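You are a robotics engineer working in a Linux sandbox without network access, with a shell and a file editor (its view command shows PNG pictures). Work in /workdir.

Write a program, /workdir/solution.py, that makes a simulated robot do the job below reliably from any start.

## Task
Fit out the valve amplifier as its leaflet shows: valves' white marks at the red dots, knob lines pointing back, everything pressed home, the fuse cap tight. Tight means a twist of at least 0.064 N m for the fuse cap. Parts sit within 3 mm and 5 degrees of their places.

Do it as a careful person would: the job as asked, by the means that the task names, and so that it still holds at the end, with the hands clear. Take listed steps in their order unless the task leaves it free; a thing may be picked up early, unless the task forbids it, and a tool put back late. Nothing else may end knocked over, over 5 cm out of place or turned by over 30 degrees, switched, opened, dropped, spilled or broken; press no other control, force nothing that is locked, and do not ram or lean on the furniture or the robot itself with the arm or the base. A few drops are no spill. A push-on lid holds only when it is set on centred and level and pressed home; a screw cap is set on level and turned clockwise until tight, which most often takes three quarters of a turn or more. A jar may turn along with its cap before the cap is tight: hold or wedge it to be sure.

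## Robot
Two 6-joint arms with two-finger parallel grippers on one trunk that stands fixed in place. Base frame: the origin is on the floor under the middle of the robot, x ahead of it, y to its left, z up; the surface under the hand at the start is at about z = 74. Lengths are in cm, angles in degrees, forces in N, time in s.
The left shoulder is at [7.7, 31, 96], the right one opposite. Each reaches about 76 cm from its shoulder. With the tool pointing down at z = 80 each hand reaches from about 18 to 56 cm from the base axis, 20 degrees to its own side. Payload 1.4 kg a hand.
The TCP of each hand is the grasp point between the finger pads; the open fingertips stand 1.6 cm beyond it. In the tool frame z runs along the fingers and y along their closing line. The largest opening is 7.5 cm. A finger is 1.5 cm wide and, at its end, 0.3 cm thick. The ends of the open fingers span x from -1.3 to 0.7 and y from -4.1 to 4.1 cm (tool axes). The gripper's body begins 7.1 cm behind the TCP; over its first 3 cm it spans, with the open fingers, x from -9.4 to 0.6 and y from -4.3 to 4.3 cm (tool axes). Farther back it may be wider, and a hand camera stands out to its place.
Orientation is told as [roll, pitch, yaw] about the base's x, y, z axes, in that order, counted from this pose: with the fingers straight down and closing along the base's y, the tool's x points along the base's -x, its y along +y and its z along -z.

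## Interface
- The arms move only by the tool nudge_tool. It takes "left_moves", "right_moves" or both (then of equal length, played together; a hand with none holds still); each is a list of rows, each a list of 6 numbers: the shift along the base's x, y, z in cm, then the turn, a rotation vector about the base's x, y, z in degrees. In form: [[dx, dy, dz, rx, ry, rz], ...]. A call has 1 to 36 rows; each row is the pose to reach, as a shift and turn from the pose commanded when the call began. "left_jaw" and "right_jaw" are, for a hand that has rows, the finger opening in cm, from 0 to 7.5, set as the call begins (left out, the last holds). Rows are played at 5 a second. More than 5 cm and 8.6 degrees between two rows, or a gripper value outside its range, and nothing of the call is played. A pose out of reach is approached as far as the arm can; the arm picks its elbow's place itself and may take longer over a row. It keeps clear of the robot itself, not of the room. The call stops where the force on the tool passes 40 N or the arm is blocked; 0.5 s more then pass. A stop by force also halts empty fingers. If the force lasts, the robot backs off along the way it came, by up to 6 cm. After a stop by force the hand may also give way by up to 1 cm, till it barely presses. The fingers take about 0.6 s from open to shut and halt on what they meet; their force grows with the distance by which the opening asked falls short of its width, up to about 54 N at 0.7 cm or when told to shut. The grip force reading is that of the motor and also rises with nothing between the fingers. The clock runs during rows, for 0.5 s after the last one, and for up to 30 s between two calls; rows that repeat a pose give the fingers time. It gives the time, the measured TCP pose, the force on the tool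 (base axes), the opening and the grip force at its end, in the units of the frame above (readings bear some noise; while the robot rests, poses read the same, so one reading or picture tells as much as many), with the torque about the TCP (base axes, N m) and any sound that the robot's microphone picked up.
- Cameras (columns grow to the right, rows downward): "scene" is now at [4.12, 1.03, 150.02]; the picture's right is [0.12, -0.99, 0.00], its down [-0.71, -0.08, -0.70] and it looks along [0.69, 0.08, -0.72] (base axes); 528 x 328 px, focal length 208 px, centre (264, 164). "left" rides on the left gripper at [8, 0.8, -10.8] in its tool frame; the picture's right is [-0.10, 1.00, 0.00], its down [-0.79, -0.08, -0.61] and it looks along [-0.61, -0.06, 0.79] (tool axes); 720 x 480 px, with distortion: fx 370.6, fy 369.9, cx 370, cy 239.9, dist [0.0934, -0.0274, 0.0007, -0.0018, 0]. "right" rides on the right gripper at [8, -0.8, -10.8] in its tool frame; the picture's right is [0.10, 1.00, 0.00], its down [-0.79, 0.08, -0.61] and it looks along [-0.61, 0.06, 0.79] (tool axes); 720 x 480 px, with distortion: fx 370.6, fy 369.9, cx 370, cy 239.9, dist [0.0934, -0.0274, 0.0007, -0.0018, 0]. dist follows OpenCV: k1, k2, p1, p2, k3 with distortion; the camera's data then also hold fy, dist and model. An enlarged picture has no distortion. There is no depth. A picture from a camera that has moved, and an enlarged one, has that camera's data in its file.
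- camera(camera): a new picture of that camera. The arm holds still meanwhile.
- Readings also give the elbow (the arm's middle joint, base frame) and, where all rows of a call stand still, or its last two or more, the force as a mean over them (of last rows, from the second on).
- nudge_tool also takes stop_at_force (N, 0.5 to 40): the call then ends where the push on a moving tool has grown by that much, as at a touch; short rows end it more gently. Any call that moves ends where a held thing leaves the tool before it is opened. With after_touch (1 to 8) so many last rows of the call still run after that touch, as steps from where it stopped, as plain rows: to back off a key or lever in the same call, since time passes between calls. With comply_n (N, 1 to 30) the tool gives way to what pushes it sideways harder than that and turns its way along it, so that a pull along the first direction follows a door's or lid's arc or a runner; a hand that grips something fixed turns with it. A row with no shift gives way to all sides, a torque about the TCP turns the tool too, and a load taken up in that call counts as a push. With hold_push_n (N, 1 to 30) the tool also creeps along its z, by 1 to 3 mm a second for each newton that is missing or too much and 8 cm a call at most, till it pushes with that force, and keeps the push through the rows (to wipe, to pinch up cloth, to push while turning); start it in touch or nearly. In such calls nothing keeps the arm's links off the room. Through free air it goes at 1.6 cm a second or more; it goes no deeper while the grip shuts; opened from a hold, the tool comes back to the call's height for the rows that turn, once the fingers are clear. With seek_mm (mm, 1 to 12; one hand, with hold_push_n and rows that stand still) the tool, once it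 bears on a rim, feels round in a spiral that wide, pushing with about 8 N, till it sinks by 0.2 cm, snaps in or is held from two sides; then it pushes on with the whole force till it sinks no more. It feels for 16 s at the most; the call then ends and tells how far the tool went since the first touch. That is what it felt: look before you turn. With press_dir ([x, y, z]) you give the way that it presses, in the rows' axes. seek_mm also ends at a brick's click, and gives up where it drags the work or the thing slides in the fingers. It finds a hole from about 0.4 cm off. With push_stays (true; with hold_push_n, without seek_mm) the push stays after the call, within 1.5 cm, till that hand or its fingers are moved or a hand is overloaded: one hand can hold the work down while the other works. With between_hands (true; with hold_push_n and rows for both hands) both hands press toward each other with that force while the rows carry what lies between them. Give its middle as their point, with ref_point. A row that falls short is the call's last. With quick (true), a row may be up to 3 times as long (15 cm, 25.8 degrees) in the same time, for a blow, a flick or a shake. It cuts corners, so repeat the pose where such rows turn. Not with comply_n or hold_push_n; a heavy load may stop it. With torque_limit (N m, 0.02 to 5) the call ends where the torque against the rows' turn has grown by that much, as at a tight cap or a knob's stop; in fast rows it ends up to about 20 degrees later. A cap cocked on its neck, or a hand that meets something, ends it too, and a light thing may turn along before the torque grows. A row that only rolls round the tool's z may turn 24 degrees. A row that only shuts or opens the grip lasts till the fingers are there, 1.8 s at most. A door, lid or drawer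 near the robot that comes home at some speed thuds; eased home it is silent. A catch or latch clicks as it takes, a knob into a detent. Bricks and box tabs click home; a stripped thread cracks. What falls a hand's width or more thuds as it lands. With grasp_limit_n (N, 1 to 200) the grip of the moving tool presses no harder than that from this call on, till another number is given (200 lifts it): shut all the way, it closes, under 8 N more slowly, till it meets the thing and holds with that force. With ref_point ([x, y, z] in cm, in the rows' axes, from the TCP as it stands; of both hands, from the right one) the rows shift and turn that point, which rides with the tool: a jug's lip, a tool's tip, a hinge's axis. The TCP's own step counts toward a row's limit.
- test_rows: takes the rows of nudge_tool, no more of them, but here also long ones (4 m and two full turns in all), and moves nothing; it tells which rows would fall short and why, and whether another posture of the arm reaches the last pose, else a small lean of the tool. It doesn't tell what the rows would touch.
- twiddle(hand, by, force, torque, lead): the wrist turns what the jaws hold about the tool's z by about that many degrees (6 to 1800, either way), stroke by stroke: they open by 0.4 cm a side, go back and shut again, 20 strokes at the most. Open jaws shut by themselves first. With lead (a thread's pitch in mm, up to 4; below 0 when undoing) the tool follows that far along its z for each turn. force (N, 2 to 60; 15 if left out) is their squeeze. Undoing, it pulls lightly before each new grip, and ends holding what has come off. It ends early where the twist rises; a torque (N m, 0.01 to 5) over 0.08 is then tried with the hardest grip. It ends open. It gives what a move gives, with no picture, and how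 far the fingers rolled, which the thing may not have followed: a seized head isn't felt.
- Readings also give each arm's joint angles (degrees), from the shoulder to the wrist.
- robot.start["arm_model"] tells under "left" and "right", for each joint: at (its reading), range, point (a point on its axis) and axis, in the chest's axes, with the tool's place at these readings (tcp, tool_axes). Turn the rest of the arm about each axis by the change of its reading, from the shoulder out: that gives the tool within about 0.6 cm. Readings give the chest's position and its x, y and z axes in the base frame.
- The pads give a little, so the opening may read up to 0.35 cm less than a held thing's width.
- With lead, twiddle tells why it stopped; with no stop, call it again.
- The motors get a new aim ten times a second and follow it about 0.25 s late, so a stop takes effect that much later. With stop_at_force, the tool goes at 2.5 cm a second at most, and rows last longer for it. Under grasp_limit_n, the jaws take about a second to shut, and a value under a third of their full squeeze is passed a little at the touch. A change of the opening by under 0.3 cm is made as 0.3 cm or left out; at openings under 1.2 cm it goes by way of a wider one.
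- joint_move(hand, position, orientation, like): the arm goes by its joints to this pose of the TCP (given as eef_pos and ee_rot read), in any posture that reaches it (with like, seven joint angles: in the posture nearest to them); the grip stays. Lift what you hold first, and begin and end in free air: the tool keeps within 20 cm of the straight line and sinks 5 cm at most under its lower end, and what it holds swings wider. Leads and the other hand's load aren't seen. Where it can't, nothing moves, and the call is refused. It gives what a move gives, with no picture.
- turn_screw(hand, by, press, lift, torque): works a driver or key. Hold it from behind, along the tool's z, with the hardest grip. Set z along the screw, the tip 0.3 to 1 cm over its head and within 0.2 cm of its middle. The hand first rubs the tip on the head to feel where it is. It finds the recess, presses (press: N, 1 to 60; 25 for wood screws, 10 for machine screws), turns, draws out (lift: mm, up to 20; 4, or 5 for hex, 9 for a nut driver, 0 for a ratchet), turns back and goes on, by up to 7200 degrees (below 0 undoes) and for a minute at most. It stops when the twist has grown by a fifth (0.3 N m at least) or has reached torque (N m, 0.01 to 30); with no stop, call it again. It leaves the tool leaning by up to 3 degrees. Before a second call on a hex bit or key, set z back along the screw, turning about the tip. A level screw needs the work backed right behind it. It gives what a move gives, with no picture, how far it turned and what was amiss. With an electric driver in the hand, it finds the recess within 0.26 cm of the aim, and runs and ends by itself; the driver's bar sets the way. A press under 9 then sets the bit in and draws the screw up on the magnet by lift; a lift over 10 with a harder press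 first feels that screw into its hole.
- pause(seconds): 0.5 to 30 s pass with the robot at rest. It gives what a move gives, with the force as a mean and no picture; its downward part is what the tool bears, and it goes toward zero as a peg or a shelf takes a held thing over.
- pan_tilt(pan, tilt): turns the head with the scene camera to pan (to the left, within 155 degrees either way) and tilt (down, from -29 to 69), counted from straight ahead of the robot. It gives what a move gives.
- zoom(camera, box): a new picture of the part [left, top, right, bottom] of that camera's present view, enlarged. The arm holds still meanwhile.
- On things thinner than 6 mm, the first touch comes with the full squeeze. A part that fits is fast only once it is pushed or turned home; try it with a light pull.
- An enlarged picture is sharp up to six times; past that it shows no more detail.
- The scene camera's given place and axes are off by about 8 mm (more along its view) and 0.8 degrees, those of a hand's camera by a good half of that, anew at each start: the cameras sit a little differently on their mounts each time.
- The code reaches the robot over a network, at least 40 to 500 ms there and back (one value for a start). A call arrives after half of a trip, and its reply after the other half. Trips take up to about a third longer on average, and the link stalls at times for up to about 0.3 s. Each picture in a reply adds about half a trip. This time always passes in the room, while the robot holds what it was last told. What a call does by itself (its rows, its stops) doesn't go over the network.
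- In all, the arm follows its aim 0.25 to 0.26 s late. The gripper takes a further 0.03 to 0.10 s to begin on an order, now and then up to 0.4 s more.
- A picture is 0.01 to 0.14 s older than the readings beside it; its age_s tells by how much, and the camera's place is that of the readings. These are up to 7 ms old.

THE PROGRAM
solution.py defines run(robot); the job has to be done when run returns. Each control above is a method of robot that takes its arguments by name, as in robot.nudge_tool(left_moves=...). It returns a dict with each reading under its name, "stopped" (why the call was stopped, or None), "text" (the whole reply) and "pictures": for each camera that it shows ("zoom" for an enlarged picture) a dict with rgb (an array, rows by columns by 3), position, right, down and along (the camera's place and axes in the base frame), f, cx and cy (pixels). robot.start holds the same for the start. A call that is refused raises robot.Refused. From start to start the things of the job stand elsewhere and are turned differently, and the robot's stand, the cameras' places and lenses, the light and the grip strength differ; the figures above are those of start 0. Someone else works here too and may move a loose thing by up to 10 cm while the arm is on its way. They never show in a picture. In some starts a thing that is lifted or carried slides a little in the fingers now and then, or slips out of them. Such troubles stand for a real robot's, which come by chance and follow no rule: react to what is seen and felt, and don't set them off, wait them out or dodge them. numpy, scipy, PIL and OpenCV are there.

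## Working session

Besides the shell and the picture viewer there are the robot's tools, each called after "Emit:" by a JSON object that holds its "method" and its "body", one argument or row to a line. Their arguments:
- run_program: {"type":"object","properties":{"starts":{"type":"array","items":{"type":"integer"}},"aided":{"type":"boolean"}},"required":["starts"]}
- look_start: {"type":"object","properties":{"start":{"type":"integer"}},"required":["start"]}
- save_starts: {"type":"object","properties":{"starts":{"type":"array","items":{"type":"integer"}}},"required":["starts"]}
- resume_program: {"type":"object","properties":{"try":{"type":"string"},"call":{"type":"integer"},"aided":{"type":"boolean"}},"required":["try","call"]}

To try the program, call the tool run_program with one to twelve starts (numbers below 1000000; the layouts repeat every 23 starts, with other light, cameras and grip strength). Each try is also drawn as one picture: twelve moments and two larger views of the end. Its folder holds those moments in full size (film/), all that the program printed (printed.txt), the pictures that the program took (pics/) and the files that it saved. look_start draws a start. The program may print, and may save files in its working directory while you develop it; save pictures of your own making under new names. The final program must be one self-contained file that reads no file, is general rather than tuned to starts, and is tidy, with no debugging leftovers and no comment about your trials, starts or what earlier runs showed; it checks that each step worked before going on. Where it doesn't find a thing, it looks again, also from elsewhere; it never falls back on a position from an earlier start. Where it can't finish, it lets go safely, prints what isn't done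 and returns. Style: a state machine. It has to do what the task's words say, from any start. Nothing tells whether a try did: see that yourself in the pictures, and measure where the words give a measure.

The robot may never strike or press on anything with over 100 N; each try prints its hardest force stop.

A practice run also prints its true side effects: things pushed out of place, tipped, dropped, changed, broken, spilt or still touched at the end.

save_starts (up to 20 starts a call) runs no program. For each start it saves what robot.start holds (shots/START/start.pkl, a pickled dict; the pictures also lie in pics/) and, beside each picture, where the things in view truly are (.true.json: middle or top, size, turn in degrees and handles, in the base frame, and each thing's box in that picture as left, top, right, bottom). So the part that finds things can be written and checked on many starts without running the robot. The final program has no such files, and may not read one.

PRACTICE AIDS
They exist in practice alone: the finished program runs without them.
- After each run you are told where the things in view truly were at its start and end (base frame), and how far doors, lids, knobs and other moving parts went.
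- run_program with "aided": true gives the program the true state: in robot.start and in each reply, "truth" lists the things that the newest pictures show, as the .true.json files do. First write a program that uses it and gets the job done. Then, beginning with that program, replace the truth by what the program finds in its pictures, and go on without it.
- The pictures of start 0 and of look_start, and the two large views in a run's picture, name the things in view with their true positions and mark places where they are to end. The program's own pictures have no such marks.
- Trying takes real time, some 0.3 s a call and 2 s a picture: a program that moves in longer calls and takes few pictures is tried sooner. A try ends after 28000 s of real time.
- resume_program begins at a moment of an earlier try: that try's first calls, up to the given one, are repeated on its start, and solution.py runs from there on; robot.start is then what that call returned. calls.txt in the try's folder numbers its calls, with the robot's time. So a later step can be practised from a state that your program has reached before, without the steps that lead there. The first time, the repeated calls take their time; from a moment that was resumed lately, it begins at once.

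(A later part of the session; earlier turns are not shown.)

```bash
cd /workdir && cat src/parts.py src/model.py
```

```text
RED, GOLD, WOOD, BLUE, DARK, BRIGHT = range(6)


class Badge:
    """A white stripe that shows how a round thing is turned: (x, z) points along it, and half its angle."""

    def __init__(self, points, half):
        self.points, self.half = np.insert(np.array(points, float), 1, 0.0, axis=1), int(half)

    def shown(self, eye, solids):
        """How much of the stripe the eye would see, for every tenth degree by which the thing may be turned."""
        points = np.concatenate([self.points @ rot_z(angle).T for angle in range(0, 360, 10)])
        return ndimage.minimum_filter1d(1 - hidden(points, eye, solids).reshape(36, -1).mean(axis=1), 3, mode="wrap")

    def turn(self, view, T, solids):
        """By how many degrees the thing at T has to be turned for its stripe to match the picture, or None."""
        points = np.array([self.points @ rot_z(angle).T for angle in range(360)])
        pixels = view.project(apply(T, points))
        seen = ~hidden(points.reshape(-1, 3), inverse(T)[:3, 3], solids).reshape(360, -1) & view.contains(pixels)
        colours = np.log(view.sample(pixels) + 8)
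        shade = seen * (2 * colours.min(axis=-1) - colours.max(axis=-1))

        def mean(offset, reach):
            sums = np.array([shade.sum(axis=1), seen.sum(axis=1)], float)
            total, count = np.roll(ndimage.uniform_filter1d(sums, 2 * reach + 1, mode="wrap"), -offset, axis=1)
            return np.where(count > 0.3 * len(self.points), total / np.maximum(count, 0.01), np.nan)

        contrast = np.nan_to_num(mean(0, self.half - 1) - np.maximum(mean(self.half + 5, 3), mean(-self.half - 5, 3)))
        across, along = np.gradient(pixels.mean(axis=1), axis=0), pixels[:, -1] - pixels[:, 0]
        area = np.abs(across[:, 0] * along[:, 1] - across[:, 1] * along[:, 0])
        contrast[area < 0.28 * area.max()] = 0.0
        best = int(contrast.argmax())
        rival = contrast[np.abs(wrap(np.arange(360) - best)) > 2 * self.half].max()
        return float(wrap(best)) if contrast[best] > max(0.35, 1.5 * rival) else None


class Swatch:
    """Points of a thing that have one colour, and points round them that have not."""

    def __init__(self, colour, inside, outside):
        self.colour, self.points = colour, np.r_[inside, outside]
        self.weights = np.r_[np.full(len(inside), 1 / len(inside)), np.full(len(outside), -1 / len(outside))]


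def circle(radius, height, count=12):
    angle = np.linspace(0, 2 * np.pi, count, endpoint=False)
    return np.c_[radius * np.cos(angle), radius * np.sin(angle), np.full(count, height)]


def lattice(xs, ys, height):
    return np.array([(x, y, height) for x in xs for y in ys], float)


class Thing:
    """Something that can be fitted to a picture, by the circles and outlines of its round body."""
    angular = False      # whether its outline changes as it turns
    badge = None         # the stripe that shows the turn of a round thing, where that matters
    turn_seen = False    # whether this stripe has been seen
    rings = ()           # sharp circular edges, as (radius, height)
    flanks = ()          # sharp outlines, as pairs of (radius, height)
    spacing = 0.12       # distance between marks along an edge
    enough = 35          # marks that have to be in view for it to be measured
    swatches = ()        # its colours, by which it is told from afar
    grain = 0.3          # step of a search for these colours
    yaws = (0,)          # turns that this search tries
    stands = 0.0         # height of its frame over the table where it is laid out
    holder = None        # the block in which it stands, or the amplifier once it is fitted
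    place = None         # its pose in the base frame, once it is found
    former = None        # the point at which it stood before it went missing
    likeness = 0.0       # how well the head last saw its colours at its place

    def details(self, eye):
        return Marks()

    def match(self, view, T, screens):
        """1 if the picture shows that this thing and not one of a like shape is at T, -1 if another, 0 if unsure."""
        return 1

    def marks(self, eye, screens):
        """The marks that can be seen from the eye (own frame) past the screens."""
        marks = self.details(eye)
        for ring in self.rings:
            marks += ring_marks(*ring, self.spacing)
        for flank in self.flanks:
            marks += flank_marks(*flank, eye, self.spacing)
        return marks[~hidden(marks.points, eye, [(self.opaque, np.eye(4), -0.04)] + screens)]


class Amplifier(Thing):
    name, angular, grain, yaws = "amplifier", True, 1.2, range(-90, 91, 10)
    body = Box((-8.7, -13.2, 0), (8.7, 13.2, PLATE))
    swatches = (Swatch(BRIGHT, lattice((-7, -4, -1, 2), range(-10, 11, 4), PLATE),
                       np.r_[lattice((-10.5, 6.5), range(-10, 11, 4), PLATE), lattice((-6, -2, 2), (-14, 14), PLATE)]),
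                Swatch(DARK, lattice((-8.5,), range(-10, 11, 2), PLATE / 2),
                       lattice((-6.5, -11.5), range(-10, 11, 4), 2.5)))

    def __init__(self, valves):
        self.valves = valves

    def marks(self, eye, screens):
        """Its own marks, and the collars of the valves that hide so many of these once they are fitted."""
        marks = amplifier_marks(eye, screens)
        for valve in self.valves:
            if valve.holder is self:
                collar = valve.collar_marks(eye - valve.seat[:3, 3]).moved(valve.seat)
                solids = [(shape, at, -0.09 if shape is valve.body else margin) for shape, at, margin in screens]
                marks += collar[~hidden(collar.points, eye, solids)]
        return marks


class Block(Thing):
    """A wooden block in which parts stand."""
    angular = True

    def __init__(self, name, depth, width, height, holes):
        self.name, self.holes = name, holes
        self.clear()
        self.body = self.opaque = Box((-depth / 2, -width / 2, 0), (depth / 2, width / 2, height))
        self.grain, self.yaws = depth / 16 + 0.1, range(-45, 45, 10) if depth == width else range(-90, 90, 15)
        shares = np.linspace(-0.5, 0.5, 5)
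        rim = np.r_[lattice(shares, (-0.5, 0.5), 0), lattice((-0.5, 0.5), shares[1:-1], 0)]
        self.swatches = (Swatch(WOOD, rim * (depth - 1.4, width - 1.4, 0) + UP * height,
                                rim * (depth + 3, width + 3, 0) + UP * height / 2),)

    def clear(self):
        """Forget what stands in which hole."""
        self.unknown = list(self.holes)          # holes whose parts have not shown their stripes yet
        self.evidence = collections.Counter()    # how much speaks for each pair of part and hole
        self.stand_ins = []                      # solids for those of these holes that may hold an unknown part

    def details(self, eye):
        (x, y, z), marks = self.body.high, Marks()
        corners = [(x, y), (-x, y), (-x, -y), (x, -y)]
        for first, second in zip(corners, corners[1:] + corners[:1]):
            for start, end in (((*first, 0), (*second, 0)), ((*first, z), (*second, z)), ((*first, 0), (*first, z))):
                marks += line_marks(start, end, x / 10)
        return marks


class Part(Thing):
    """A loose part. Its frame lies in the middle of its underside, x toward the amplifier's back when fitted."""
    hangs = 0.0          # how far it reaches below its frame
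    draw = 0.0           # how far it sticks in the block that holds it
    pad = (-0.3, 0.0, 0.8)
    squeeze = 40.0
    leeway = 0.08        # how far off it may be aimed at its opening
    probes = (0.5, 1.2)  # how far beyond that opening the hand is sent to try it
    shove = 0.0          # force that it takes to get it into that opening
    askew = 180.0        # turn on its seat beyond which it is set on anew
    fastening = "press"  # the state that makes it fast
    faint = False        # whether it is better found by its block than by itself
    leans = range(10, 56, 5)
    turns = range(-90, 91, 10)

    def __init__(self, name, profile, seat, gates, grip_height):
        self.name, self.seat = name, pose(seat)
        self.body = self.opaque = Lathe(profile)
        self.gates, self.grip_height = gates, grip_height
        self.width = 2 * float(self.body.radius_at(grip_height))
        self.shoulder = self.body.z[self.body.r >= self.width / 2].max()    # the highest point that is as wide as this
        self.standoff = self.body.top - grip_height + 3.5

    @property
    def guide(self):
        """The thing that the hand steers by on its way to the part."""
        return self.holder if self.faint and self.holder is not None else self

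    def hold(self, heading, lean, back=0.0):
        """The tool's pose in the part's frame, drawn back along the fingers by so much."""
        R = hand_rotation(heading, lean)
        return pose(vec(0, 0, self.grip_height) - R @ (self.pad + back * UP), R)

    def further_turn(self, view, T):
        """By how many degrees an enlarged picture shows the part turned from T, where its edges tell too little."""
        return 0.0

    def skin(self):
        """Points round the part, with room below it for a slide in the fingers."""
        heights = np.linspace(-self.hangs - 1.0, self.body.top, 5)
        return np.concatenate([circle(self.body.radius, z, 8) for z in heights])


class Valve(Part):
    stands, hangs, draw, pad, enough = 2.0, 1.4, 1.4, (0.0, 0.0, 0.0), 100
    turns, probes, shove = range(-50, 51, 10), (0.5,), 14.0
    badge = Badge([(-1.48, z) for z in np.linspace(0.4, 1.7, 6)], 8.2)

    def __init__(self, name, colour, height, collar, disc, bulbous):
        self.glass, self.collar, self.colour = [(1.4, 2.3), (1.4, height - 1.35)], collar, colour
        if bulbous:
            self.glass = [(1.35, 2.3), (1.74, 0.425 * height), (1.9, 0.617 * height), (1.36, 0.797 * height),
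                          (1.36, height - 1.22)]
        profile = [(1.46, 0), (1.46, collar), *self.glass, (1.1, height - 0.45), (0.5, height)]
        super().__init__(name, profile, (0, SOCKET_Y[name], SOCKET_TOP), (1.45,), 0.59 * height if bulbous else 5.0)
        self.opaque = Lathe([(1.46, 0), (1.46, collar), (0.5, collar), (0.5, 3.0), (0.85, 3.0), (0.85, disc),
                             (1.15, disc), (1.15, height - 0.75), (0.5, height - 0.15)])
        self.rings = ((1.46, 0.0), (1.46, collar), (1.362, collar), (1.16, disc))
        self.flanks = (((1.46, 0.05), (1.46, 2.05)), *zip(self.glass, self.glass[1:]))

    def match(self, view, T, screens):
        """Valves are told apart by the colour of their collars."""
        eye, points = inverse(T)[:3, 3], np.concatenate([circle(1.46, z, 36) for z in (0.6, 1.0, 1.4)])
        points = points[(unit(eye - points) * unit(points * (1, 1, 0))).sum(axis=1) > 0.2]
        pixels = view.project(apply(T, points[~hidden(points, eye, screens)]))
        pixels = pixels[view.contains(pixels)]
        if len(pixels) < 18:
            return 0
        red, green, blue = np.log(np.median(view.sample(pixels), axis=0) + 6)
        shown = {RED: red > green + 0.65, BLUE: blue > green + 0.15, DARK: blue < green < red < green + 0.5}
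        return 1 if shown[self.colour] else -int(any(shown.values()))

    def collar_marks(self, eye):
        marks = flank_marks((1.45, 0.1), (1.45, 2.0), eye, self.spacing)
        for y, z in ((-0.21, 0.01), (0.21, self.collar + 0.04)):
            marks += ring_marks(1.41, z, self.spacing) + line_marks((-1.474, y, 0.25), (-1.474, y, 1.85), self.spacing)
        return marks

    def details(self, eye):
        marks = dome_marks(*self.glass[-1], self.body.top, eye)
        for side in (-1, 1):
            marks += line_marks((-1.474, side * 0.21, 0.25), (-1.474, side * 0.21, 1.85), 0.08)
            pin = vec(-0.6, side * 0.595, 0)
            marks += flank_marks((0.184, -1.27), (0.184, 0), eye - pin, 0.1).moved(pose(pin))
        for z in (0.18, self.collar - 0.18):
            marks += line_marks((-1.474, -0.15, z), (-1.474, 0.15, z), 0.08)
        return marks


class Shield(Part):
    pad, spacing, enough, fastening = (0.0, 0.0, 0.0), 0.2, 50, "slide"
    rings = ((2.05, 0.0), (2.0, 9.6), (0.78, 9.6))
    flanks = (((2.05, 0.1), (2.05, 9.4)),)
    swatches = (Swatch(DARK, circle(0.3, 9.6, 4), circle(1.4, 9.6)),)

    def __init__(self):
        super().__init__("shield", [(2.05, 0), (2.05, 9.6)], (0, SOCKET_Y["driver"], PLATE), (9.1, 1.7), 7.6)


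class Fuse(Part):
    stands, draw, squeeze, spacing, fastening, faint = 0.4, 1.2, 25.0, 0.05, "lower", True
    rings = ((0.3175, 0.055), (0.263, 0.61), (0.3175, 2.645), (0.263, 3.2))
    flanks = (((0.3175, 0.08), (0.3175, 0.52)), ((0.292, 0.7), (0.292, 2.5)), ((0.3175, 2.68), (0.3175, 3.12)))

    def __init__(self):
        super().__init__("fuse", [(0.3175, 0), (0.3175, 3.2)], (FRONT_ROW, HOLDER_Y, PLATE), (2.13,), 2.75)
        self.opaque = Lathe([(0.26, 0), (0.3175, 0.055), (0.3175, 0.55), (0.26, 0.61), (0, 0.61), (0, 2.59),
                             (0.26, 2.59), (0.3175, 2.645), (0.3175, 3.145), (0.26, 3.2)])


class Cap(Part):
    fastening, leans, enough = "set_on", (35, 40), 27
    rings = ((0.98, 0.0), (0.91, 2.2))
    flanks = (((0.99, 0.05), (0.99, 2.05)),)
    swatches = (Swatch(DARK, circle(0.65, 1.1, 8), circle(2.4, 1.1)),)

    def __init__(self):
        super().__init__("fuse cap", [(1.0, 0), (1.0, 2.2)], (FRONT_ROW, HOLDER_Y, PLATE + 1.3), (0.83,), 1.55)


class Knob(Part):
    spacing, enough, squeeze, askew = 0.07, 55, 50.0, 4.0

    def __init__(self, name, radius, colour):
        skirt, self.face = 1.1 * radius, 0.9 * radius
        profile = [(skirt, 0), (skirt, 0.2), (radius, 0.35), (radius, 1.76), (self.face, 1.9)]
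        super().__init__(name, profile, (FRONT_ROW, DIALS[name][0], PLATE + 0.3), (1.3,), 1.4)
        self.swatches = (Swatch(colour, circle(0.65 * radius, 1.0, 8), circle(radius + 1.4, 1.0)),)
        self.badge = Badge([(x * self.face, 1.92) for x in np.linspace(0.45, 0.9, 6)], 7.0 / self.face)
        self.rings, self.flanks = ((skirt, 0.0), (self.face, 1.9)), (((radius - 0.02, 0.5), (radius - 0.02, 1.7)),)

    def details(self, eye):
        """The outline of the line, which is a raised bar: the top of its far side and the foot of its near side."""
        near = math.copysign(0.085, eye[1])
        return sum((line_marks((0.2, y, z), (self.face - 0.05, y, z), 0.05) for y, z in ((-near, 1.926), (near, 1.9))),
                   Marks())

    def further_turn(self, view, T):
        """The small turn at which the bar's top and near side, each of any colour, best explain the picture."""
        points = lattice(self.face * np.linspace(0.3, 0.8, 25), np.linspace(-0.25, 0.25, 51), 1.92)
        pixels, eye = view.project(apply(T, points)), inverse(T)[:3, 3] - points.mean(axis=0)
        along, across = unit(pixels[-1] - pixels[50]), pixels[50] - pixels[0]
        blur, colours = 0.92 / abs(np.linalg.det([along, across])), view.sample(pixels)

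        def misfit(turn):
            y = np.sign(eye[1]) * (points[:, 1] - points[:, 0] * math.radians(turn))
            steps = special.erf((y[:, None] - (-0.08, 0.08, 0.08 + 0.02 * abs(eye[1]) / eye[2])) / blur)
            shapes = np.c_[np.diff(steps), points]
            return np.square(colours - shapes @ np.linalg.lstsq(shapes, colours, rcond=None)[0]).sum()

        turn = min(np.linspace(-8, 8, 81), key=misfit)
        return turn if abs(turn) < 7.5 else 0.0


def parts_in_order():
    return [Valve("rectifier", RED, 8.7, 2.087, 7.15, True), Valve("output R", DARK, 9.3, 2.11, 7.5, True),
            Valve("output L", DARK, 9.3, 2.11, 7.5, True), Valve("driver", BLUE, 7.4, 2.16, 6.61, False),
            Shield(), Fuse(), Cap(), Knob("small knob", 1.05, RED), Knob("large knob", 1.45, GOLD)]


# The robot's own base plate, in the base frame, and an arm's first two joints, round its foot.
ROBOT_PLATE = Box((-8.2, -43.2, 79.8), (16.2, 43.2, 86.2))
SHOULDER = Lathe([(4.3, -10.0), (4.3, -5.0), (6.2, -3.0), (6.2, 7.0)])
# What the hands keep out of, in the amplifier's frame: the bench's side wall, and its back with the leaflets.
WALLS = (Box((-90, -70, -10), (40, -59, 80)), Box((25, -70, 0), (40, 70, 30)))
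# ------------------------------------------------- the amplifier and its parts
# The amplifier's frame lies on the table under its middle, x toward its back.

TABLE = 74.0
SOCKET_TOP = 6.9
PLATE = SOCKET_TOP - 1.7
SOCKET_Y = {"driver": 8.8, "output L": 2.7, "output R": -3.1, "rectifier": -8.9}
HOLES = np.array([(-0.6, 0.595), (-0.6, -0.595), (0.55, 0.555), (0.55, -0.555), (-1.39, 0.0)])
FRONT_ROW = -5.84
DIALS = {"small knob": (6.2, 1.448), "large knob": (0.0, 1.9)}
HOLDER_Y = -8.5
SOCKET = Lathe([(1.8, PLATE), (1.8, SOCKET_TOP)])
SHAFT = Lathe([(0.62, PLATE), (0.62, PLATE + 0.25), (0.3, PLATE + 0.25), (0.3, PLATE + 1.49)])
HOLDER = Lathe([(0.937, PLATE), (0.937, PLATE + 1.3), (0.625, PLATE + 1.3), (0.625, PLATE + 2.13)])
TRANSFORMERS = [Box((4.0, 5.5, PLATE), (8.4, 10.9, 10.2)), Box((4.0, -1.1, PLATE), (8.4, 4.3, 10.2)),
                Box((4.0, -11.1, PLATE), (8.4, -3.4, 11.4))]
CHASSIS = [(Box((-8.5, -12, 0), (8.5, 12, PLATE)), np.eye(4)),
           *((Box((-8.7, -0.6, 0), (8.7, 0.6, PLATE + 0.2)), pose((0, y, 0))) for y in (-12.6, 12.6))]
FITTINGS = ([(SOCKET, pose((0, y, 0))) for y in SOCKET_Y.values()]
            + [(SHAFT, pose((FRONT_ROW, y, 0))) for y, _ in DIALS.values()]
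            + [(HOLDER, pose((FRONT_ROW, HOLDER_Y, 0)))] + [(box, np.eye(4)) for box in TRANSFORMERS])


def amplifier_marks(eye, screens=()):
    """Holes, dots, dial ticks and edges of the amplifier that can be seen from the eye."""
    marks = Marks([(x, y + dy, SOCKET_TOP) for y in SOCKET_Y.values() for x, dy in HOLES], (1, 0, 0), 0.21)
    for y, radius in DIALS.values():
        angles = np.radians(27.0 * np.arange(-5, 6))
        marks += Marks([(FRONT_ROW + radius * math.cos(a), y + radius * math.sin(a), PLATE) for a in angles],
                       (1, 0, 0), 0.1)
    marks += line_marks((-8.31, -11.5, PLATE - 0.13), (-8.31, 11.5, PLATE - 0.13), 0.7)
    for y in (-11.9, 11.92):
        marks += line_marks((-8, y, PLATE - 0.04), (3.5, y, PLATE - 0.04), 0.7)
    for box in TRANSFORMERS:
        low, high = box.middle[1] - box.half[1] + 0.5, box.middle[1] + box.half[1] - 0.5
        marks += line_marks((4.03, low, PLATE), (4.03, high, PLATE), 0.9)
    for y in SOCKET_Y.values():
        marks += ring_marks(1.77, SOCKET_TOP - 0.03, 0.8).moved(pose((0, y, 0)))
    at = vec(FRONT_ROW, HOLDER_Y, 0)
    corners = list(zip(HOLDER.r, HOLDER.z))
    holder = flank_marks(*corners[:2], eye - at, 0.2) + flank_marks(*corners[2:], eye - at, 0.2)
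    for corner in (corners[0], corners[1], corners[3], (0.34, HOLDER.top - 0.02)):
        holder += ring_marks(*corner, 0.25)
    marks += holder.moved(pose(at))
    solids = [(shape, place, -0.06) for shape, place in FITTINGS] + list(screens)
    return marks[~hidden(marks.points, eye, solids)]


def finger_marks(opening):
    """The outline of the two fingers as their own camera sees it, in the tool frame."""
    outer = [(0.45, 0.27, 1.55), (0.45, 0.74, -1.08), (0.5, 1.24, -2.4), (0.55, 1.77, -3.8)]
    inner = [(0.35, 0.0, 1.6), (-0.75, 0.0, 1.6), (-2.6, 0.06, -0.4), (-4.08, 0.12, -2.4)]
    marks = Marks()
    for side in (-1, 1):
        for corners in (outer, inner):
            corners = [(x, side * (opening / 2 + y), z) for x, y, z in corners]
            for start, end in zip(corners, corners[1:]):
                marks += line_marks(start, end, 0.2)
        marks += Marks([(0.42, side * (opening / 2 + y), 1.6) for y in (0.1, 0.135, 0.17)], (0, 1, 0))
    return marks
```

```bash
cd /workdir && cat src/arm.py src/see.py
```

```text
# -------------------------------------------------------------------- arms

class Trouble(Exception):
    """A step did not go as it should."""


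class Stopped(Trouble):
    """A move was cut short."""


class Belief:
    """Kalman filter of how far the hand truly is from where the motors put it."""
    OFFSET, SAG, FOOT, TWIST = slice(0, 6), slice(6, 10), slice(10, 13), slice(13, 16)
    PLAY, TARGET = slice(16, 22), slice(22, 26)
    SPREAD = vec(1.3, 1.0, 1.2, 2.0, 2.0, 2.0, 0.6, 0.6, 0.6, 0.6, 1.2, 1.2, 0.2, 0.5, 0.5, 0.5,
                 0.2, 0.25, 0.3, 0.5, 0.5, 0.5, 0.0, 0.0, 0.0, 0.0)
    LEVERS = vec(45.0, 25.0, 8.0, 8.0)

    def __init__(self, kinematics):
        self.kinematics = kinematics
        self.state = np.zeros(len(self.SPREAD))
        self.covariance = np.diag(self.SPREAD ** 2)
        self.joints, self.target = np.zeros(6), None

    def aim_at(self, thing):
        """From now on the place of this thing is estimated along with the hand's."""
        self.target = thing
        self.covariance[self.TARGET] = self.covariance[:, self.TARGET] = 0.0
        self.covariance[self.TARGET, self.TARGET] = np.diag(vec(0.5, 0.5, 0.05, 8.0) ** 2)

    def place(self, thing, state):
        if thing is not self.target:
            return thing.place
        x, y, z, turn = state[self.TARGET]
        return stepped(thing.place, vec(x, y, z, 0, 0, turn))

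    def kept(self, q):
        """How much of the play seen at the last look still holds at these joint angles."""
        return 0.97 * math.exp(-np.linalg.norm(q - self.joints) / 40.0)

    def tool(self, q, state=None):
        if state is None:
            state = self.state.copy()
            state[self.PLAY] *= self.kept(q)
        points, axes, T = self.kinematics.frames(q)
        lever = np.cross(axes, apply(T, (-4.4, 0, -12)) - points)[1:5, 2] / self.LEVERS
        true = q + state[self.OFFSET] + state[self.PLAY] + np.r_[0, state[self.SAG] * lever, 0]
        return shifted(self.kinematics.frames(true)[2], state[self.FOOT]) @ pose(rotation=rot(state[self.TWIST]))

    def joints_for(self, goal):
        """Motor angles that bring the true hand to the goal, or None."""
        aim = goal
        for _ in range(4):
            q = self.kinematics.solve(aim)
            if q is None:
                return None
            aim = stepped(aim, difference(goal, self.tool(q)))
        return self.kinematics.solve(aim)

    def slopes(self, q, point):
        """Shift of a tool point and turn of the true hand for a degree at each joint."""
        at = pose(point)
        return np.array([difference(self.tool(q + 0.01 * e) @ at, self.tool(q) @ at) / 0.01 for e in np.eye(6)]).T

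    def expect(self, q, mount, thing):
        """Pose of a thing in the hand camera's frame, and its slopes against the state."""
        keep = np.ones(len(self.state))
        keep[self.PLAY] = self.kept(q)
        self.state, self.joints = self.state * keep, q
        self.covariance = self.covariance * np.outer(keep, keep) + np.diag((1 - keep ** 2) * self.SPREAD ** 2)

        def seen(state):
            return inverse(self.tool(q, state) @ mount) @ self.place(thing, state)

        T = seen(self.state)
        return T, np.array([own_step(seen(self.state + 0.01 * e), T) / 0.01 for e in np.eye(len(self.state))]).T

    def learn(self, slopes, spread, step, remaining):
        gain = self.covariance @ slopes.T @ np.linalg.inv(spread)
        self.state = self.state + gain @ step
        self.covariance = self.covariance - gain @ (spread - remaining) @ gain.T
        if self.target is not None:
            self.target.place = self.place(self.target, self.state)
        self.state[self.TARGET] = 0.0


class Viewer:
    """One of the cameras; camera is where it is believed to be."""
    doubt = 0.4    # cm by which its height over the table may be off

    def __init__(self, link, name):
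        self.link, self.name = link, name
        self.lens = View(link.robot.start["pictures"][name])

    def hand(self, margin):
        """What rides in front of the lens, as screens in the camera's frame."""
        return []

    def picture(self):
        return View(self.link.robot.camera(camera=self.name)["pictures"][self.name])

    def close_up(self, points, border):
        """An enlarged picture round points of the base frame."""
        points, size = apply(inverse(self.camera), points), self.lens.size
        pixels = self.lens.project(points)
        half = np.ptp(pixels, axis=0) / 2 + border * self.lens.focal / max(points[:, 2].mean(), 1.0)
        half = size * np.clip((half / size).max(), 1 / 12, 0.48)
        middle = np.clip((pixels.min(axis=0) + pixels.max(axis=0)) / 2, half, size - half)
        box = np.r_[middle - half, middle + half].tolist()
        return View(self.link.robot.zoom(camera=self.name, box=box)["pictures"]["zoom"])


class Head(Viewer):
    def __init__(self, link):
        super().__init__(link, "scene")
        self.error, self.doubt = np.eye(4), 1.0

    @property
    def camera(self):
        return self.lens.pose @ self.error

    def correct(self, camera):
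        """Take this for the camera's true pose."""
        self.error, self.doubt = inverse(self.lens.pose) @ camera, 0.2

    def face(self, point):
        way = point - self.camera[:3, 3]
        self.link.call("pan_tilt", pan=bearing(way), tilt=min(math.degrees(math.asin(-unit(way)[2])), 68.0))
        self.lens = self.picture()


class Arm(Viewer):
    """One arm: its commanded pose, its readings and moves that allow for the joints' friction."""
    FRICTION = vec(0.2, 0.8, 0.25, 0.25, 0.3, 0.25)
    FINEST = vec(0.04, 0.08, 0.12, 0.06, 0.06, 0.12)
    STIFFNESS = vec(80.0, 80.0, 80.0, 10.0, 10.0, 10.0)

    def __init__(self, link, side):
        super().__init__(link, side)
        self.side = side
        self.kinematics = Kinematics(link.robot.start["arm_model"][side], vec(0, 0, link.reading["chest position"][2]))
        self.belief = Belief(self.kinematics)
        self.command = self.read
        self.mount = inverse(self.read) @ self.lens.pose
        self.held = None

    @property
    def read(self):
        turn = Rotation.from_euler("xyz", self.link.reading[self.side + "_ee_rot"], degrees=True)
        return pose(self.link.reading[self.side + "_eef_pos"], turn.as_matrix() @ TOOL_DOWN)

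    @property
    def joints(self):
        q = self.kinematics.solve(self.read)
        return q if q is not None else np.delete(vec(*self.link.reading[self.side + "_joint angles"]), 2)

    @property
    def tool(self):
        return self.belief.tool(self.joints)

    @property
    def camera(self):
        return self.tool @ self.mount

    def hand(self, margin):
        return [(Gripper(self.opening), inverse(self.mount), margin)]

    def limbs(self):
        """Upper arm, forearm and hand as rough screens in the base frame."""
        points, _, tool = self.kinematics.frames(self.joints)
        chain, screens = [points[0], points[2], points[3], apply(tool, (-4.4, 0, -4))], []
        for start, end in zip(chain, chain[1:]):
            way, length = end - start, np.linalg.norm(end - start)
            turn = rot_z(bearing(way)) @ rot_y(math.degrees(math.acos(way[2] / length)))
            screens.append((Lathe([(4.5, -4), (4.5, length + 4)]), pose(start, turn), 0.0))
        return screens

    @property
    def opening(self):
        return self.link.reading[self.side + "_opening"]

    def allows(self, q):
        return bool(((q > self.kinematics.limits[:, 0] + 1) & (q < self.kinematics.limits[:, 1] - 1)).all())

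    def posture(self, goal):
        q = self.belief.joints_for(goal)
        if q is None:
            raise Trouble("a pose is out of reach")
        return q

    def play(self, poses, jaw=None, **options):
        """Command these poses, one to a row."""
        for first in range(0, len(poses), 36):
            part = poses[first:first + 36]
            arguments = {self.side + "_moves": [difference(T, self.command).tolist() for T in part]}
            if jaw is not None:
                arguments[self.side + "_jaw"] = float(jaw)
            reply = self.link.call("nudge_tool", **arguments, **options)
            self.command = part[-1]
            if reply["stopped"] or "out of reach" in reply["text"]:
                self.anchor()
            if reply["stopped"]:
                raise Stopped(f"the {self.side} arm {reply['stopped']}")

    def anchor(self):
        """Command the pose that the arm has now. Rows count from the command, which a stop leaves unknown."""
        reading, self.command = self.link.reading, self.read
        with contextlib.suppress(self.link.robot.Refused):
            self.link.call("joint_move", hand=self.side, position=reading[self.side + "_eef_pos"],
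                           orientation=reading[self.side + "_ee_rot"], like=reading[self.side + "_joint angles"])

    def glide(self, path, pace=1.0, rest=0, **options):
        """Command the joints through a list of postures, in rows that are short enough."""
        poses, last = [], self.command
        q = self.kinematics.solve(last)
        q = self.joints if q is None else q
        for goal in path:
            for share in np.linspace(0, 1, 2 + int(4 * np.abs(goal - q).max()))[1:]:
                T = self.kinematics.frames(q + share * (goal - q))[2]
                step = difference(T, last)
                if np.linalg.norm(step[:3]) > 3.0 * pace or np.linalg.norm(step[3:]) > 6.0 * pace:
                    poses.append(T)
                    last = T
            q = goal
        poses += [self.kinematics.frames(q)[2]] * (1 + rest)
        self.play(poses, **options)

    @property
    def trail(self):
        """How far each joint's command is ahead of the joint."""
        ordered = self.kinematics.solve(self.command)
        return np.zeros(6) if ordered is None else ordered - self.joints

    def follow(self, path, push=0.0, point=(0, 0, 0), rest=0, **options):
        """Move the true hand through the poses, each joint led by what its friction takes; push presses it down."""
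        q, lead, poses = self.joints, np.clip(self.trail, -2 * self.FRICTION, 2 * self.FRICTION), []
        for goal in path:
            ahead = self.posture(goal)
            lead = np.clip(lead + 6 * (ahead - q), -self.FRICTION, self.FRICTION)
            q = ahead
            poses.append(self.kinematics.frames(q + lead + self.wind_up(q, push, point))[2])
        self.play(poses + poses[-1:] * rest, **options)

    def line(self, goal, step=1.0, **options):
        start, way = self.tool, difference(goal, self.tool)
        count = max(1, math.ceil(max(np.linalg.norm(way[:3]) / step, np.linalg.norm(way[3:]) / (3 * step))))
        self.follow([stepped(start, way * k / count) for k in range(1, count + 1)], **options)

    def settle(self, goal, point, within, tries=5, upward=UP):
        """Bring a point of the tool to where the goal has it. A miss along upward counts for little.

        The large joints stick and slip, so the last millimetres are left to the wrist."""
        weights = np.diag(vec(1, 1, 0.2, 0.04, 0.04, 0.04))
        weights[:2, 2] = -upward[:2]
        for _ in range(tries):
            q, trail = self.joints, self.trail
            off = weights @ np.r_[apply(goal, point) - apply(self.tool, point), difference(goal, self.tool)[3:]]
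            if np.linalg.norm(off) < within:
                return
            slopes = weights @ self.belief.slopes(q, point)
            for joints in ([3, 4, 5], [1, 3, 4, 5], [0, 1, 3, 4, 5], range(6)):
                gap = np.zeros(6)
                gap[joints] = np.linalg.lstsq(slopes[:, joints], off, rcond=0.002)[0]
                if np.linalg.norm(off - slopes @ gap) < 0.8 * within:
                    break
            moves, way = np.abs(gap) > self.FINEST, np.sign(gap)
            if not moves.any():
                return
            ahead = way * np.clip(way * trail + 0.3 * self.FRICTION, 0.6 * self.FRICTION, 2.0)
            self.glide([q + np.where(moves, gap + ahead, 0.8 * trail)])

    def arc(self, point):
        """How a point of the tool moves for each cm that the shoulder alone lifts it."""
        slope = self.belief.slopes(self.joints, point)[:3, 1]
        return slope / slope[2]

    def sink(self, point, depth):
        """Lower a point of the tool by the shoulder alone; the other joints stick, so it cannot stray."""
        q, trail = self.joints, self.trail
        last = math.copysign(self.FRICTION[1], depth) - depth / self.belief.slopes(q, point)[2, 1]
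        leads = np.linspace(trail[1], last, 4 + int(4 * abs(depth)))[1:]
        self.play([self.kinematics.frames(q + np.r_[0.8 * trail[0], lead, 0.8 * trail[2:]])[2] for lead in leads])

    def touch_down(self, point):
        """Lower a point of the tool step by step until something bears it."""
        for _ in range(8):
            height = apply(self.tool, point)[2]
            self.sink(point, 0.7)
            if apply(self.tool, point)[2] > height - 0.3:
                break

    def wind_up(self, q, force, point):
        """How far the joints' commands must lead them for a point of the tool to press down with this force."""
        return np.degrees(-force * np.degrees(self.belief.slopes(q, point)[2]) / 100 / self.STIFFNESS) if force else 0.0

    def bear(self, force, point, attitude, rock=0.0):
        """Press a point of the tool down, the hand turned as in the pose attitude, and rock the hand about that point.

        The robot ends a very firm push as a stop, which takes the push off again."""
        pivot = apply(self.tool, point)

        def pressing(lean):
            R = rot(lean) @ attitude[:3, :3]
            q = self.posture(pose(pivot - R @ point, R))
            return q + self.wind_up(q, force, point)

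        with contextlib.suppress(Stopped):
            self.glide([pressing(np.zeros(3))], pace=1.25, rest=1)
            if rock:
                self.play([self.kinematics.frames(pressing(lean))[2] for lean in circle(rock, 0.0, 12)] * 2)

    def feel_for_hole(self):
        """Press lightly down and round, until what the hand holds sinks in."""
        with contextlib.suppress(Stopped):
            self.play([self.command] * 2, hold_push_n=6, seek_mm=5, press_dir=[0, 0, -1])
            self.anchor()

    def relax(self):
        """Take the push off whatever the hand touches."""
        for _ in range(2):
            self.glide([self.joints], pace=0.5, rest=1)

    def grip(self, opening, rows=4, **options):
        self.play([self.command] * rows, jaw=opening, **options)


class Link:
    """The robot with its newest reading."""

    def __init__(self, robot):
        self.robot, self.reading, self.sounds = robot, robot.start, []

    def call(self, name, **arguments):
        self.reading = getattr(self.robot, name)(**arguments)
        self.sounds += [line for line in self.reading["text"].split("\n") if line.startswith("heard")]
        return self.reading

    def snapped(self):
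        """Whether a part has been heard to snap home, and not to pop out again."""
        heard = " ".join(self.sounds)
        return heard.rfind("snap") > heard.rfind("pop")
# ------------------------------------------------------ measuring from near by

GOOD = 0.5    # share of its marks that a model has to meet


def calibrate_mount(arm, view):
    """Find where the hand camera truly sits from the open fingers in its picture."""
    T, marks = inverse(arm.mount), finger_marks(arm.opening)
    depths = [shifted(T, (0, 0, d)) for d in np.arange(-1.6, 1.7, 0.2)]
    starts = search(view, marks, T, disc(1.6, 0.08, arm.mount[:3, 0], arm.mount[:3, 1]), depths, 0.08, 3)
    spread = variances(1, 1, 1, 0.4, 0.4, 0.4)
    best = max((refine(view, lambda _: marks, start, start, spread, (0.2, 0.12, 0.08, 0.05, 0.05)) for start in starts),
               key=lambda fit: fit.support)
    if best.support > 0.75:
        arm.mount = inverse(best.T)
    return best.support > 0.75


def moved_screens(T, screens):
    return [(shape, T @ at, margin) for shape, at, margin in screens]


class Subject:
    """A thing in a camera's view, with all that may hide it. Its poses are given in the camera's frame.

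    A round thing may prove to be turned about its axis; that spin is kept apart from the fitted pose."""

    def __init__(self, thing, expected, viewer, room):
        self.thing, self.expected, self.spin, self.turn_seen = thing, expected, np.eye(4), False
        place = viewer.camera @ expected
        self.fixed = moved_screens(inverse(place), room.screens(thing, place))
        self.hand = viewer.hand(0.07 if thing in room.parts else 0.15)

    def screens(self, T):
        return moved_screens(inverse(self.spin), self.fixed + moved_screens(inverse(T), self.hand))

    def marks(self, T):
        return self.thing.marks(inverse(T @ self.spin)[:3, 3], self.screens(T)).moved(self.spin)

    def fit(self, view, spread):
        """Fit from the expected pose; where that is poor, search as far round it as it is in doubt."""
        expected, doubt = self.expected, math.sqrt(np.linalg.eigvalsh(spread[:3, :3])[-1])
        fits = [refine(view, self.marks, expected, expected, spread, (0.3, 0.2, 0.12, 0.07, 0.05))]
        if fits[0].support < 0.75:
            grain = float(np.clip(doubt / 3, 0.06, 0.2))
            heights = math.sqrt(spread[2, 2]) * (np.linspace(-1.5, 1.5, 5) if doubt > 0.4 else vec(-1.5, 0, 1.5))
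            turns = math.sqrt(spread[5, 5]) * np.linspace(-2, 2, 7) if self.thing.angular else (0,)
            variants = [expected @ pose((0, 0, z), rot_z(turn)) for turn in turns for z in heights]
            reaches = [reach for reach in (0.5, 0.4, 0.3, 0.2, 0.12, 0.07, 0.05) if reach <= 2.5 * grain + 0.06]
            shifts = disc(min(3 * doubt + 0.4, 4.5), grain)
            for start in search(view, self.marks(expected), expected, shifts, variants, grain, 3):
                fits.append(refine(view, self.marks, start, expected, spread, reaches))
        return self.spun(view, max(fits, key=lambda fit: fit.merit), spread)

    def spun(self, view, fit, spread):
        """The fit once more, if the thing's stripe lies elsewhere than the fit has it."""
        if self.thing.badge is None or fit.support < GOOD:
            return fit
        turn = self.thing.badge.turn(view, fit.T, [(self.thing.opaque, np.eye(4), -0.04)] + self.screens(fit.T))
        self.turn_seen = turn is not None and self.thing.match(view, fit.T, self.screens(fit.T)) > 0
        if turn is None or abs(turn) < 3:
            return fit
        drift = own_step(fit.T, self.expected)[5]
        self.spin = pose(rotation=rot_z(turn + drift))
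        return refine(view, self.marks, fit.T @ pose(rotation=rot_z(-drift)), self.expected, spread, (0.07, 0.05))


def in_sight(viewer, thing, room):
    """Whether the camera should see enough of a standing thing from where it is."""
    T = inverse(viewer.camera) @ thing.place
    return len(visible_marks(viewer.lens, T, Subject(thing, T, viewer, room).marks(T))) >= thing.enough


def sight(arm, view, thing, room):
    """Find a standing thing in the hand camera's picture; correct the belief about hand and thing by it."""
    expected, slopes = arm.belief.expect(arm.joints, arm.mount, thing)
    spread = slopes @ arm.belief.covariance @ slopes.T
    if thing is room.amplifier:
        spread += variances(0.02, 0.02, 0.02, 0.05, 0.05, 0.05)
    else:
        ray = np.r_[0.008 * inverse(expected)[:3, 3], 0, 0, 0]
        spread += variances(0.03, 0.03, 0.03, 1.5, 1.5, 1.0) + np.outer(ray, ray)
    subject = Subject(thing, expected, arm, room)
    fit = subject.fit(view, spread)
    if fit.support > GOOD:
        arm.belief.learn(slopes, spread, own_step(fit.T, expected), fit.covariance)
        thing.place, thing.turn_seen = thing.place @ subject.spin, thing.turn_seen or subject.turn_seen
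    return fit


def sight_seated(arm, view, part, room):
    """Find a part on its seat: the fit, and its shift and turn from there."""
    expected = inverse(arm.camera) @ room.seat(part)
    subject = Subject(part, expected, arm, room)
    fit = subject.fit(view, variances(0.05, 0.05, 0.3, 0.5, 0.5, 4.0))
    return fit, own_step(fit.T @ subject.spin, expected)


def spread_in_hand(held, pivot, sigmas):
    """Covariance, in a held part's axes, of shifts and of turns about a pivot given in the tool's axes."""
    R, slopes = held[:3, :3], np.eye(6)
    slopes[:3, 3:] = np.radians(np.cross(np.eye(3), held[:3, 3] - pivot)).T
    slopes = np.vstack([R.T @ slopes[:3], R.T @ slopes[3:]]) * sigmas
    return slopes @ slopes.T


def sight_bent(arm, view, room, force):
    """Find the amplifier while a push bends the arm, which teaches nothing about the arm at rest."""
    expected = inverse(arm.camera) @ room.amplifier.place
    spread = spread_in_hand(arm.mount @ expected, np.zeros(3), (1 + force / 5) * vec(0.12, 0.12, 0.12, 0.4, 0.4, 0.4))
    return Subject(room.amplifier, expected, arm, room).fit(view, spread)


def held_spread(held, part):
    return spread_in_hand(held, vec(*part.pad), vec(0.25, 0.08, 0.25, 1.5, 2.5, 1.5))


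def sight_slid(arm, view, part, room):
    """Where the held part seems to have slid or swung to, between the fingers or onto its seat; None if nowhere."""
    expected, gripped = inverse(arm.mount) @ arm.held, apply(inverse(arm.held), part.pad)[2]
    subject, across = Subject(part, expected, arm, room), inverse(arm.held)[:3, 1]
    ahead = unit(np.cross(across, UP))
    turns = [pose(rotation=rot(roll * ahead + swing * across))
             for roll in range(-12, 13, 2) for swing in range(-24, 25, 6)]

    def fitted(start):
        return refine(view, subject.marks, start, start, held_spread(arm.mount @ start, part), (0.2, 0.12, 0.07, 0.05))

    fits, seated = [fitted(expected)], inverse(arm.camera) @ room.seat(part)
    x, y, z = own_step(expected, seated)[:3]
    if fits[0].support < 0.8 and z < 0 and math.hypot(x, y) < 3:
        fits.append(Subject(part, seated, arm, room).fit(view, variances(0.15, 0.15, 0.4, 2.0, 2.0, 1.0)))
    for slide in np.arange(-3.0, 1.3, 0.6):
        if fits[0].support < 0.8 and 0.5 < gripped - slide < part.body.top + 1.2:
            slid, pivot = expected @ pose((0, 0, slide)), pose((0, 0, min(gripped - slide, part.shoulder)))
            variants = [slid @ pivot @ turn @ inverse(pivot) for turn in turns]
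            fits += map(fitted, search(view, subject.marks(slid), slid, disc(0.45, 0.1, UP, ahead), variants, 0.1, 2))
    enough = max(50, 0.55 * fits[0].count)
    fit = max(fits, key=lambda fit: fit.support * min(1.0, fit.count / enough) + 0.08 * (fit is fits[0]))
    return arm.mount @ fit.T if fit is not fits[0] and fit.support > 0.65 else None


def sight_held(arm, held, part, room):
    """Measure in an enlarged picture how the part sits between the fingers, from a guess: its support and its pose."""
    view = arm.close_up(apply(arm.tool @ held, [(0, 0, -part.hangs), (0, 0, min(part.body.top, 3.2))]), 1.5)
    expected, spread = inverse(arm.mount) @ held, held_spread(held, part)
    subject = Subject(part, expected, arm, room)
    fit = subject.fit(view, spread)
    if fit.support > GOOD:
        T = refine(view, subject.marks, fit.T, expected, spread, (0.04, 0.025, 0.025)).T @ subject.spin
        held = arm.mount @ T @ pose(rotation=rot_z(part.further_turn(view, T)))
    return fit.support, held
```

```bash
cd /workdir && cat tools/mc4.py; cat exp/f1.py; cat tools/sum.py; du -sh runs /tmp/*.pkl; df -h . | tail -1
```

```text
exec(open('/workdir/tools/lib.py').read())
runs={}
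for r in sorted(glob.glob('runs/04[459]*')+glob.glob('runs/05[0-9]*')): runs[int(r.split('start')[1])%23]=r
class FO(Outlook):
    def __init__(s,viewer,camera,room): s.viewer,s.view,s.room,s.camera=viewer,viewer.lens,room,camera; s.eye,s.back=camera[:3,3],inverse(camera)
for lay,name,pts in ((10,'large knob',[(20,40),(18,32),(17,26),(12,44),(18,36)]),(10,'fuse cap',[(13,42),(10,44),(5,46),(4,52)]),(13,'large knob',[(12,43),(10,45),(20,39)]),(21,'small knob',[(10,-43),(5,-45),(3,-48),(18,-40)])):
    K=kept(runs[lay]); rd=[x for x in K if x.get('reading')][-1]['reading']
    k=[k for k in K if k['kind']=='state' and k['name']=='approach' and k['part']==name][0]
    j=job_of(k); j.link.reading=rd; part=j.part; room=j.room; room.forget(part); cov=Coverage(room)
    for a in j.arms: rd[a.side+'_opening']=7.5
    cov.note(FO(j.head,j.head.camera,room),[l for a in j.arms for l in a.limbs()]); first={}; spots=[]
    while cov.looks<=14:
        spot=cov.next_spot(); arm,goal=plan_view(room,j.arms,spot,30,0,0); spots.append(tuple(spot[:2].round().astype(int).tolist())+(() if arm else ('x',)))
        if arm is None: continue
        o=FO(arm,goal@arm.mount,room); cov.note(o)
        for p in pts:
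            P=vec(*p,74)+np.r_[circle(part.body.radius,0,8),circle(part.body.radius,1.9,8)]
            if o.sees(P).mean()>0.8: first.setdefault(p,[]).append(len(spots))
    print(lay,name,part.former[:2].round(),{p:first.get(p) for p in pts},spots)
def run(robot):
    j=Job(robot); JOB[0]=j; drive(j)
import sys,re,glob,collections
for r in sys.argv[1:]:
  for d in sorted(glob.glob('/workdir/runs/%s*'%r)):
    L=open(d+'/log.txt').read().split('\n'); st=None; C=collections.defaultdict(collections.Counter); ev=[]; tw=[]; order=[]
    for l in L:
        m=re.match(r'\[(\d+)\] (\w+) (.*?) t=',l)
        if m:
            st,part,n=m[2],m[3],m[1]; C[part][st]+=1
            if part not in order: order.append(part)
            continue
        if 'TROUBLE' in l or 'Traceback' in l: ev.append('#%s %s'%(n,l[:110]))
        if st=='press' and ' sight amplifier' in l: C[part]['repress']+=1
        if st=='search' and 'outlook' in l: C[part]['looks']+=1
        if st=='inspect' and 'outlook' in l: C[part]['insp']+=1
        if st=='screw' and 'Mz=' in l and int(re.search(r'nudge(\d+)',l)[1] if 'nudge' in l else 0)>7 and float(re.search(r'Fz=(-?\d+)',l)[1])>-50: tw.append(re.search(r'Mz=(\S+)',l)[1])
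        m=re.search(r'(slid|held) (.*?) (\d\.\d+)/(\d+).*dheld=\[([^]]*)\]',l)
        if m:
            v=[float(x) for x in m[5].split()]
            if max(map(abs,v[:3]))>0.45 or max(map(abs,v[3:5]))>4.5 or m[1]=='held' and float(m[3])<.62: ev.append('#%s %s %s %s %s'%(l.split()[0][1:],m[1],m[2],m[3],v))
        if 'stopped' in l and st not in('press','insert'): ev.append('%s %s %s'%(l.split()[0],st,l[l.index('stopped'):][:90]))
    s=''
    for p in order[1:]:
        c=C[p]; x=''.join(' %s%d'%(k,v) for k,v in (('ins',c['insert']-(2 if p=='shield' else 1)),('pr',c['repress']),('insp',c['insp']),('looks',c['looks']),('aside',c['set_aside'])) if v>0)
        if x: s+=' | '+p+x
    print(d[14:],'looks',C['None']['looks'],s,'| cap',C['fuse cap']['screw'],' '.join(tw[-4:]))
    for e in ev[:12]: print('    ',e)
5.5G	runs
15M	/tmp/ba.pkl
16M	/tmp/gl.pkl
512M	/tmp/kdata.pkl
30M	/tmp/obs.pkl
/dev/vda        252G  7.6G   74G  10% /
```

```bash
cd /workdir && rm -f /tmp/kdata.pkl && time python3 tools/mc4.py
```

```text
10 large knob [19. 34.] {(20, 40): [1], (18, 32): None, (17, 26): None, (12, 44): [2, 7], (18, 36): None} [(19, 35), (16, 44), (19, 24), (47, 46), (58, 29), (39, 55), (16, 44), (58, 24), (53, 41), (19, 24), (2, 47)]
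10 fuse cap [12. 52.] {(13, 42): None, (10, 44): [2], (5, 46): [2, 7], (4, 52): [2, 7]} [(16, 49), (10, 44), (16, 61), (47, 46), (58, 29), (39, 55), (2, 47), (58, 24), (19, 35), (53, 41), (67, 32)]
13 large knob [19. 47.] {(12, 43): None, (10, 45): None, (20, 39): [2, 8]} [(18, 52), (18, 41), (26, 55), (9, 49), (26, 55), (55, 32), (43, 49), (18, 35), (52, 23), (26, 55), (60, 26)]
21 small knob [ 12. -45.] {(10, -43): None, (5, -45): [3], (3, -48): [3], (18, -40): [2, 11]} [(15, -48), (18, -39), (7, -45), (46, -45), (35, -56), (57, -33), (43, -13), (18, -22), (29, -56), (52, -39), (18, -39)]
real	0m15.216s
user	0m15.237s
sys	0m0.072s
```

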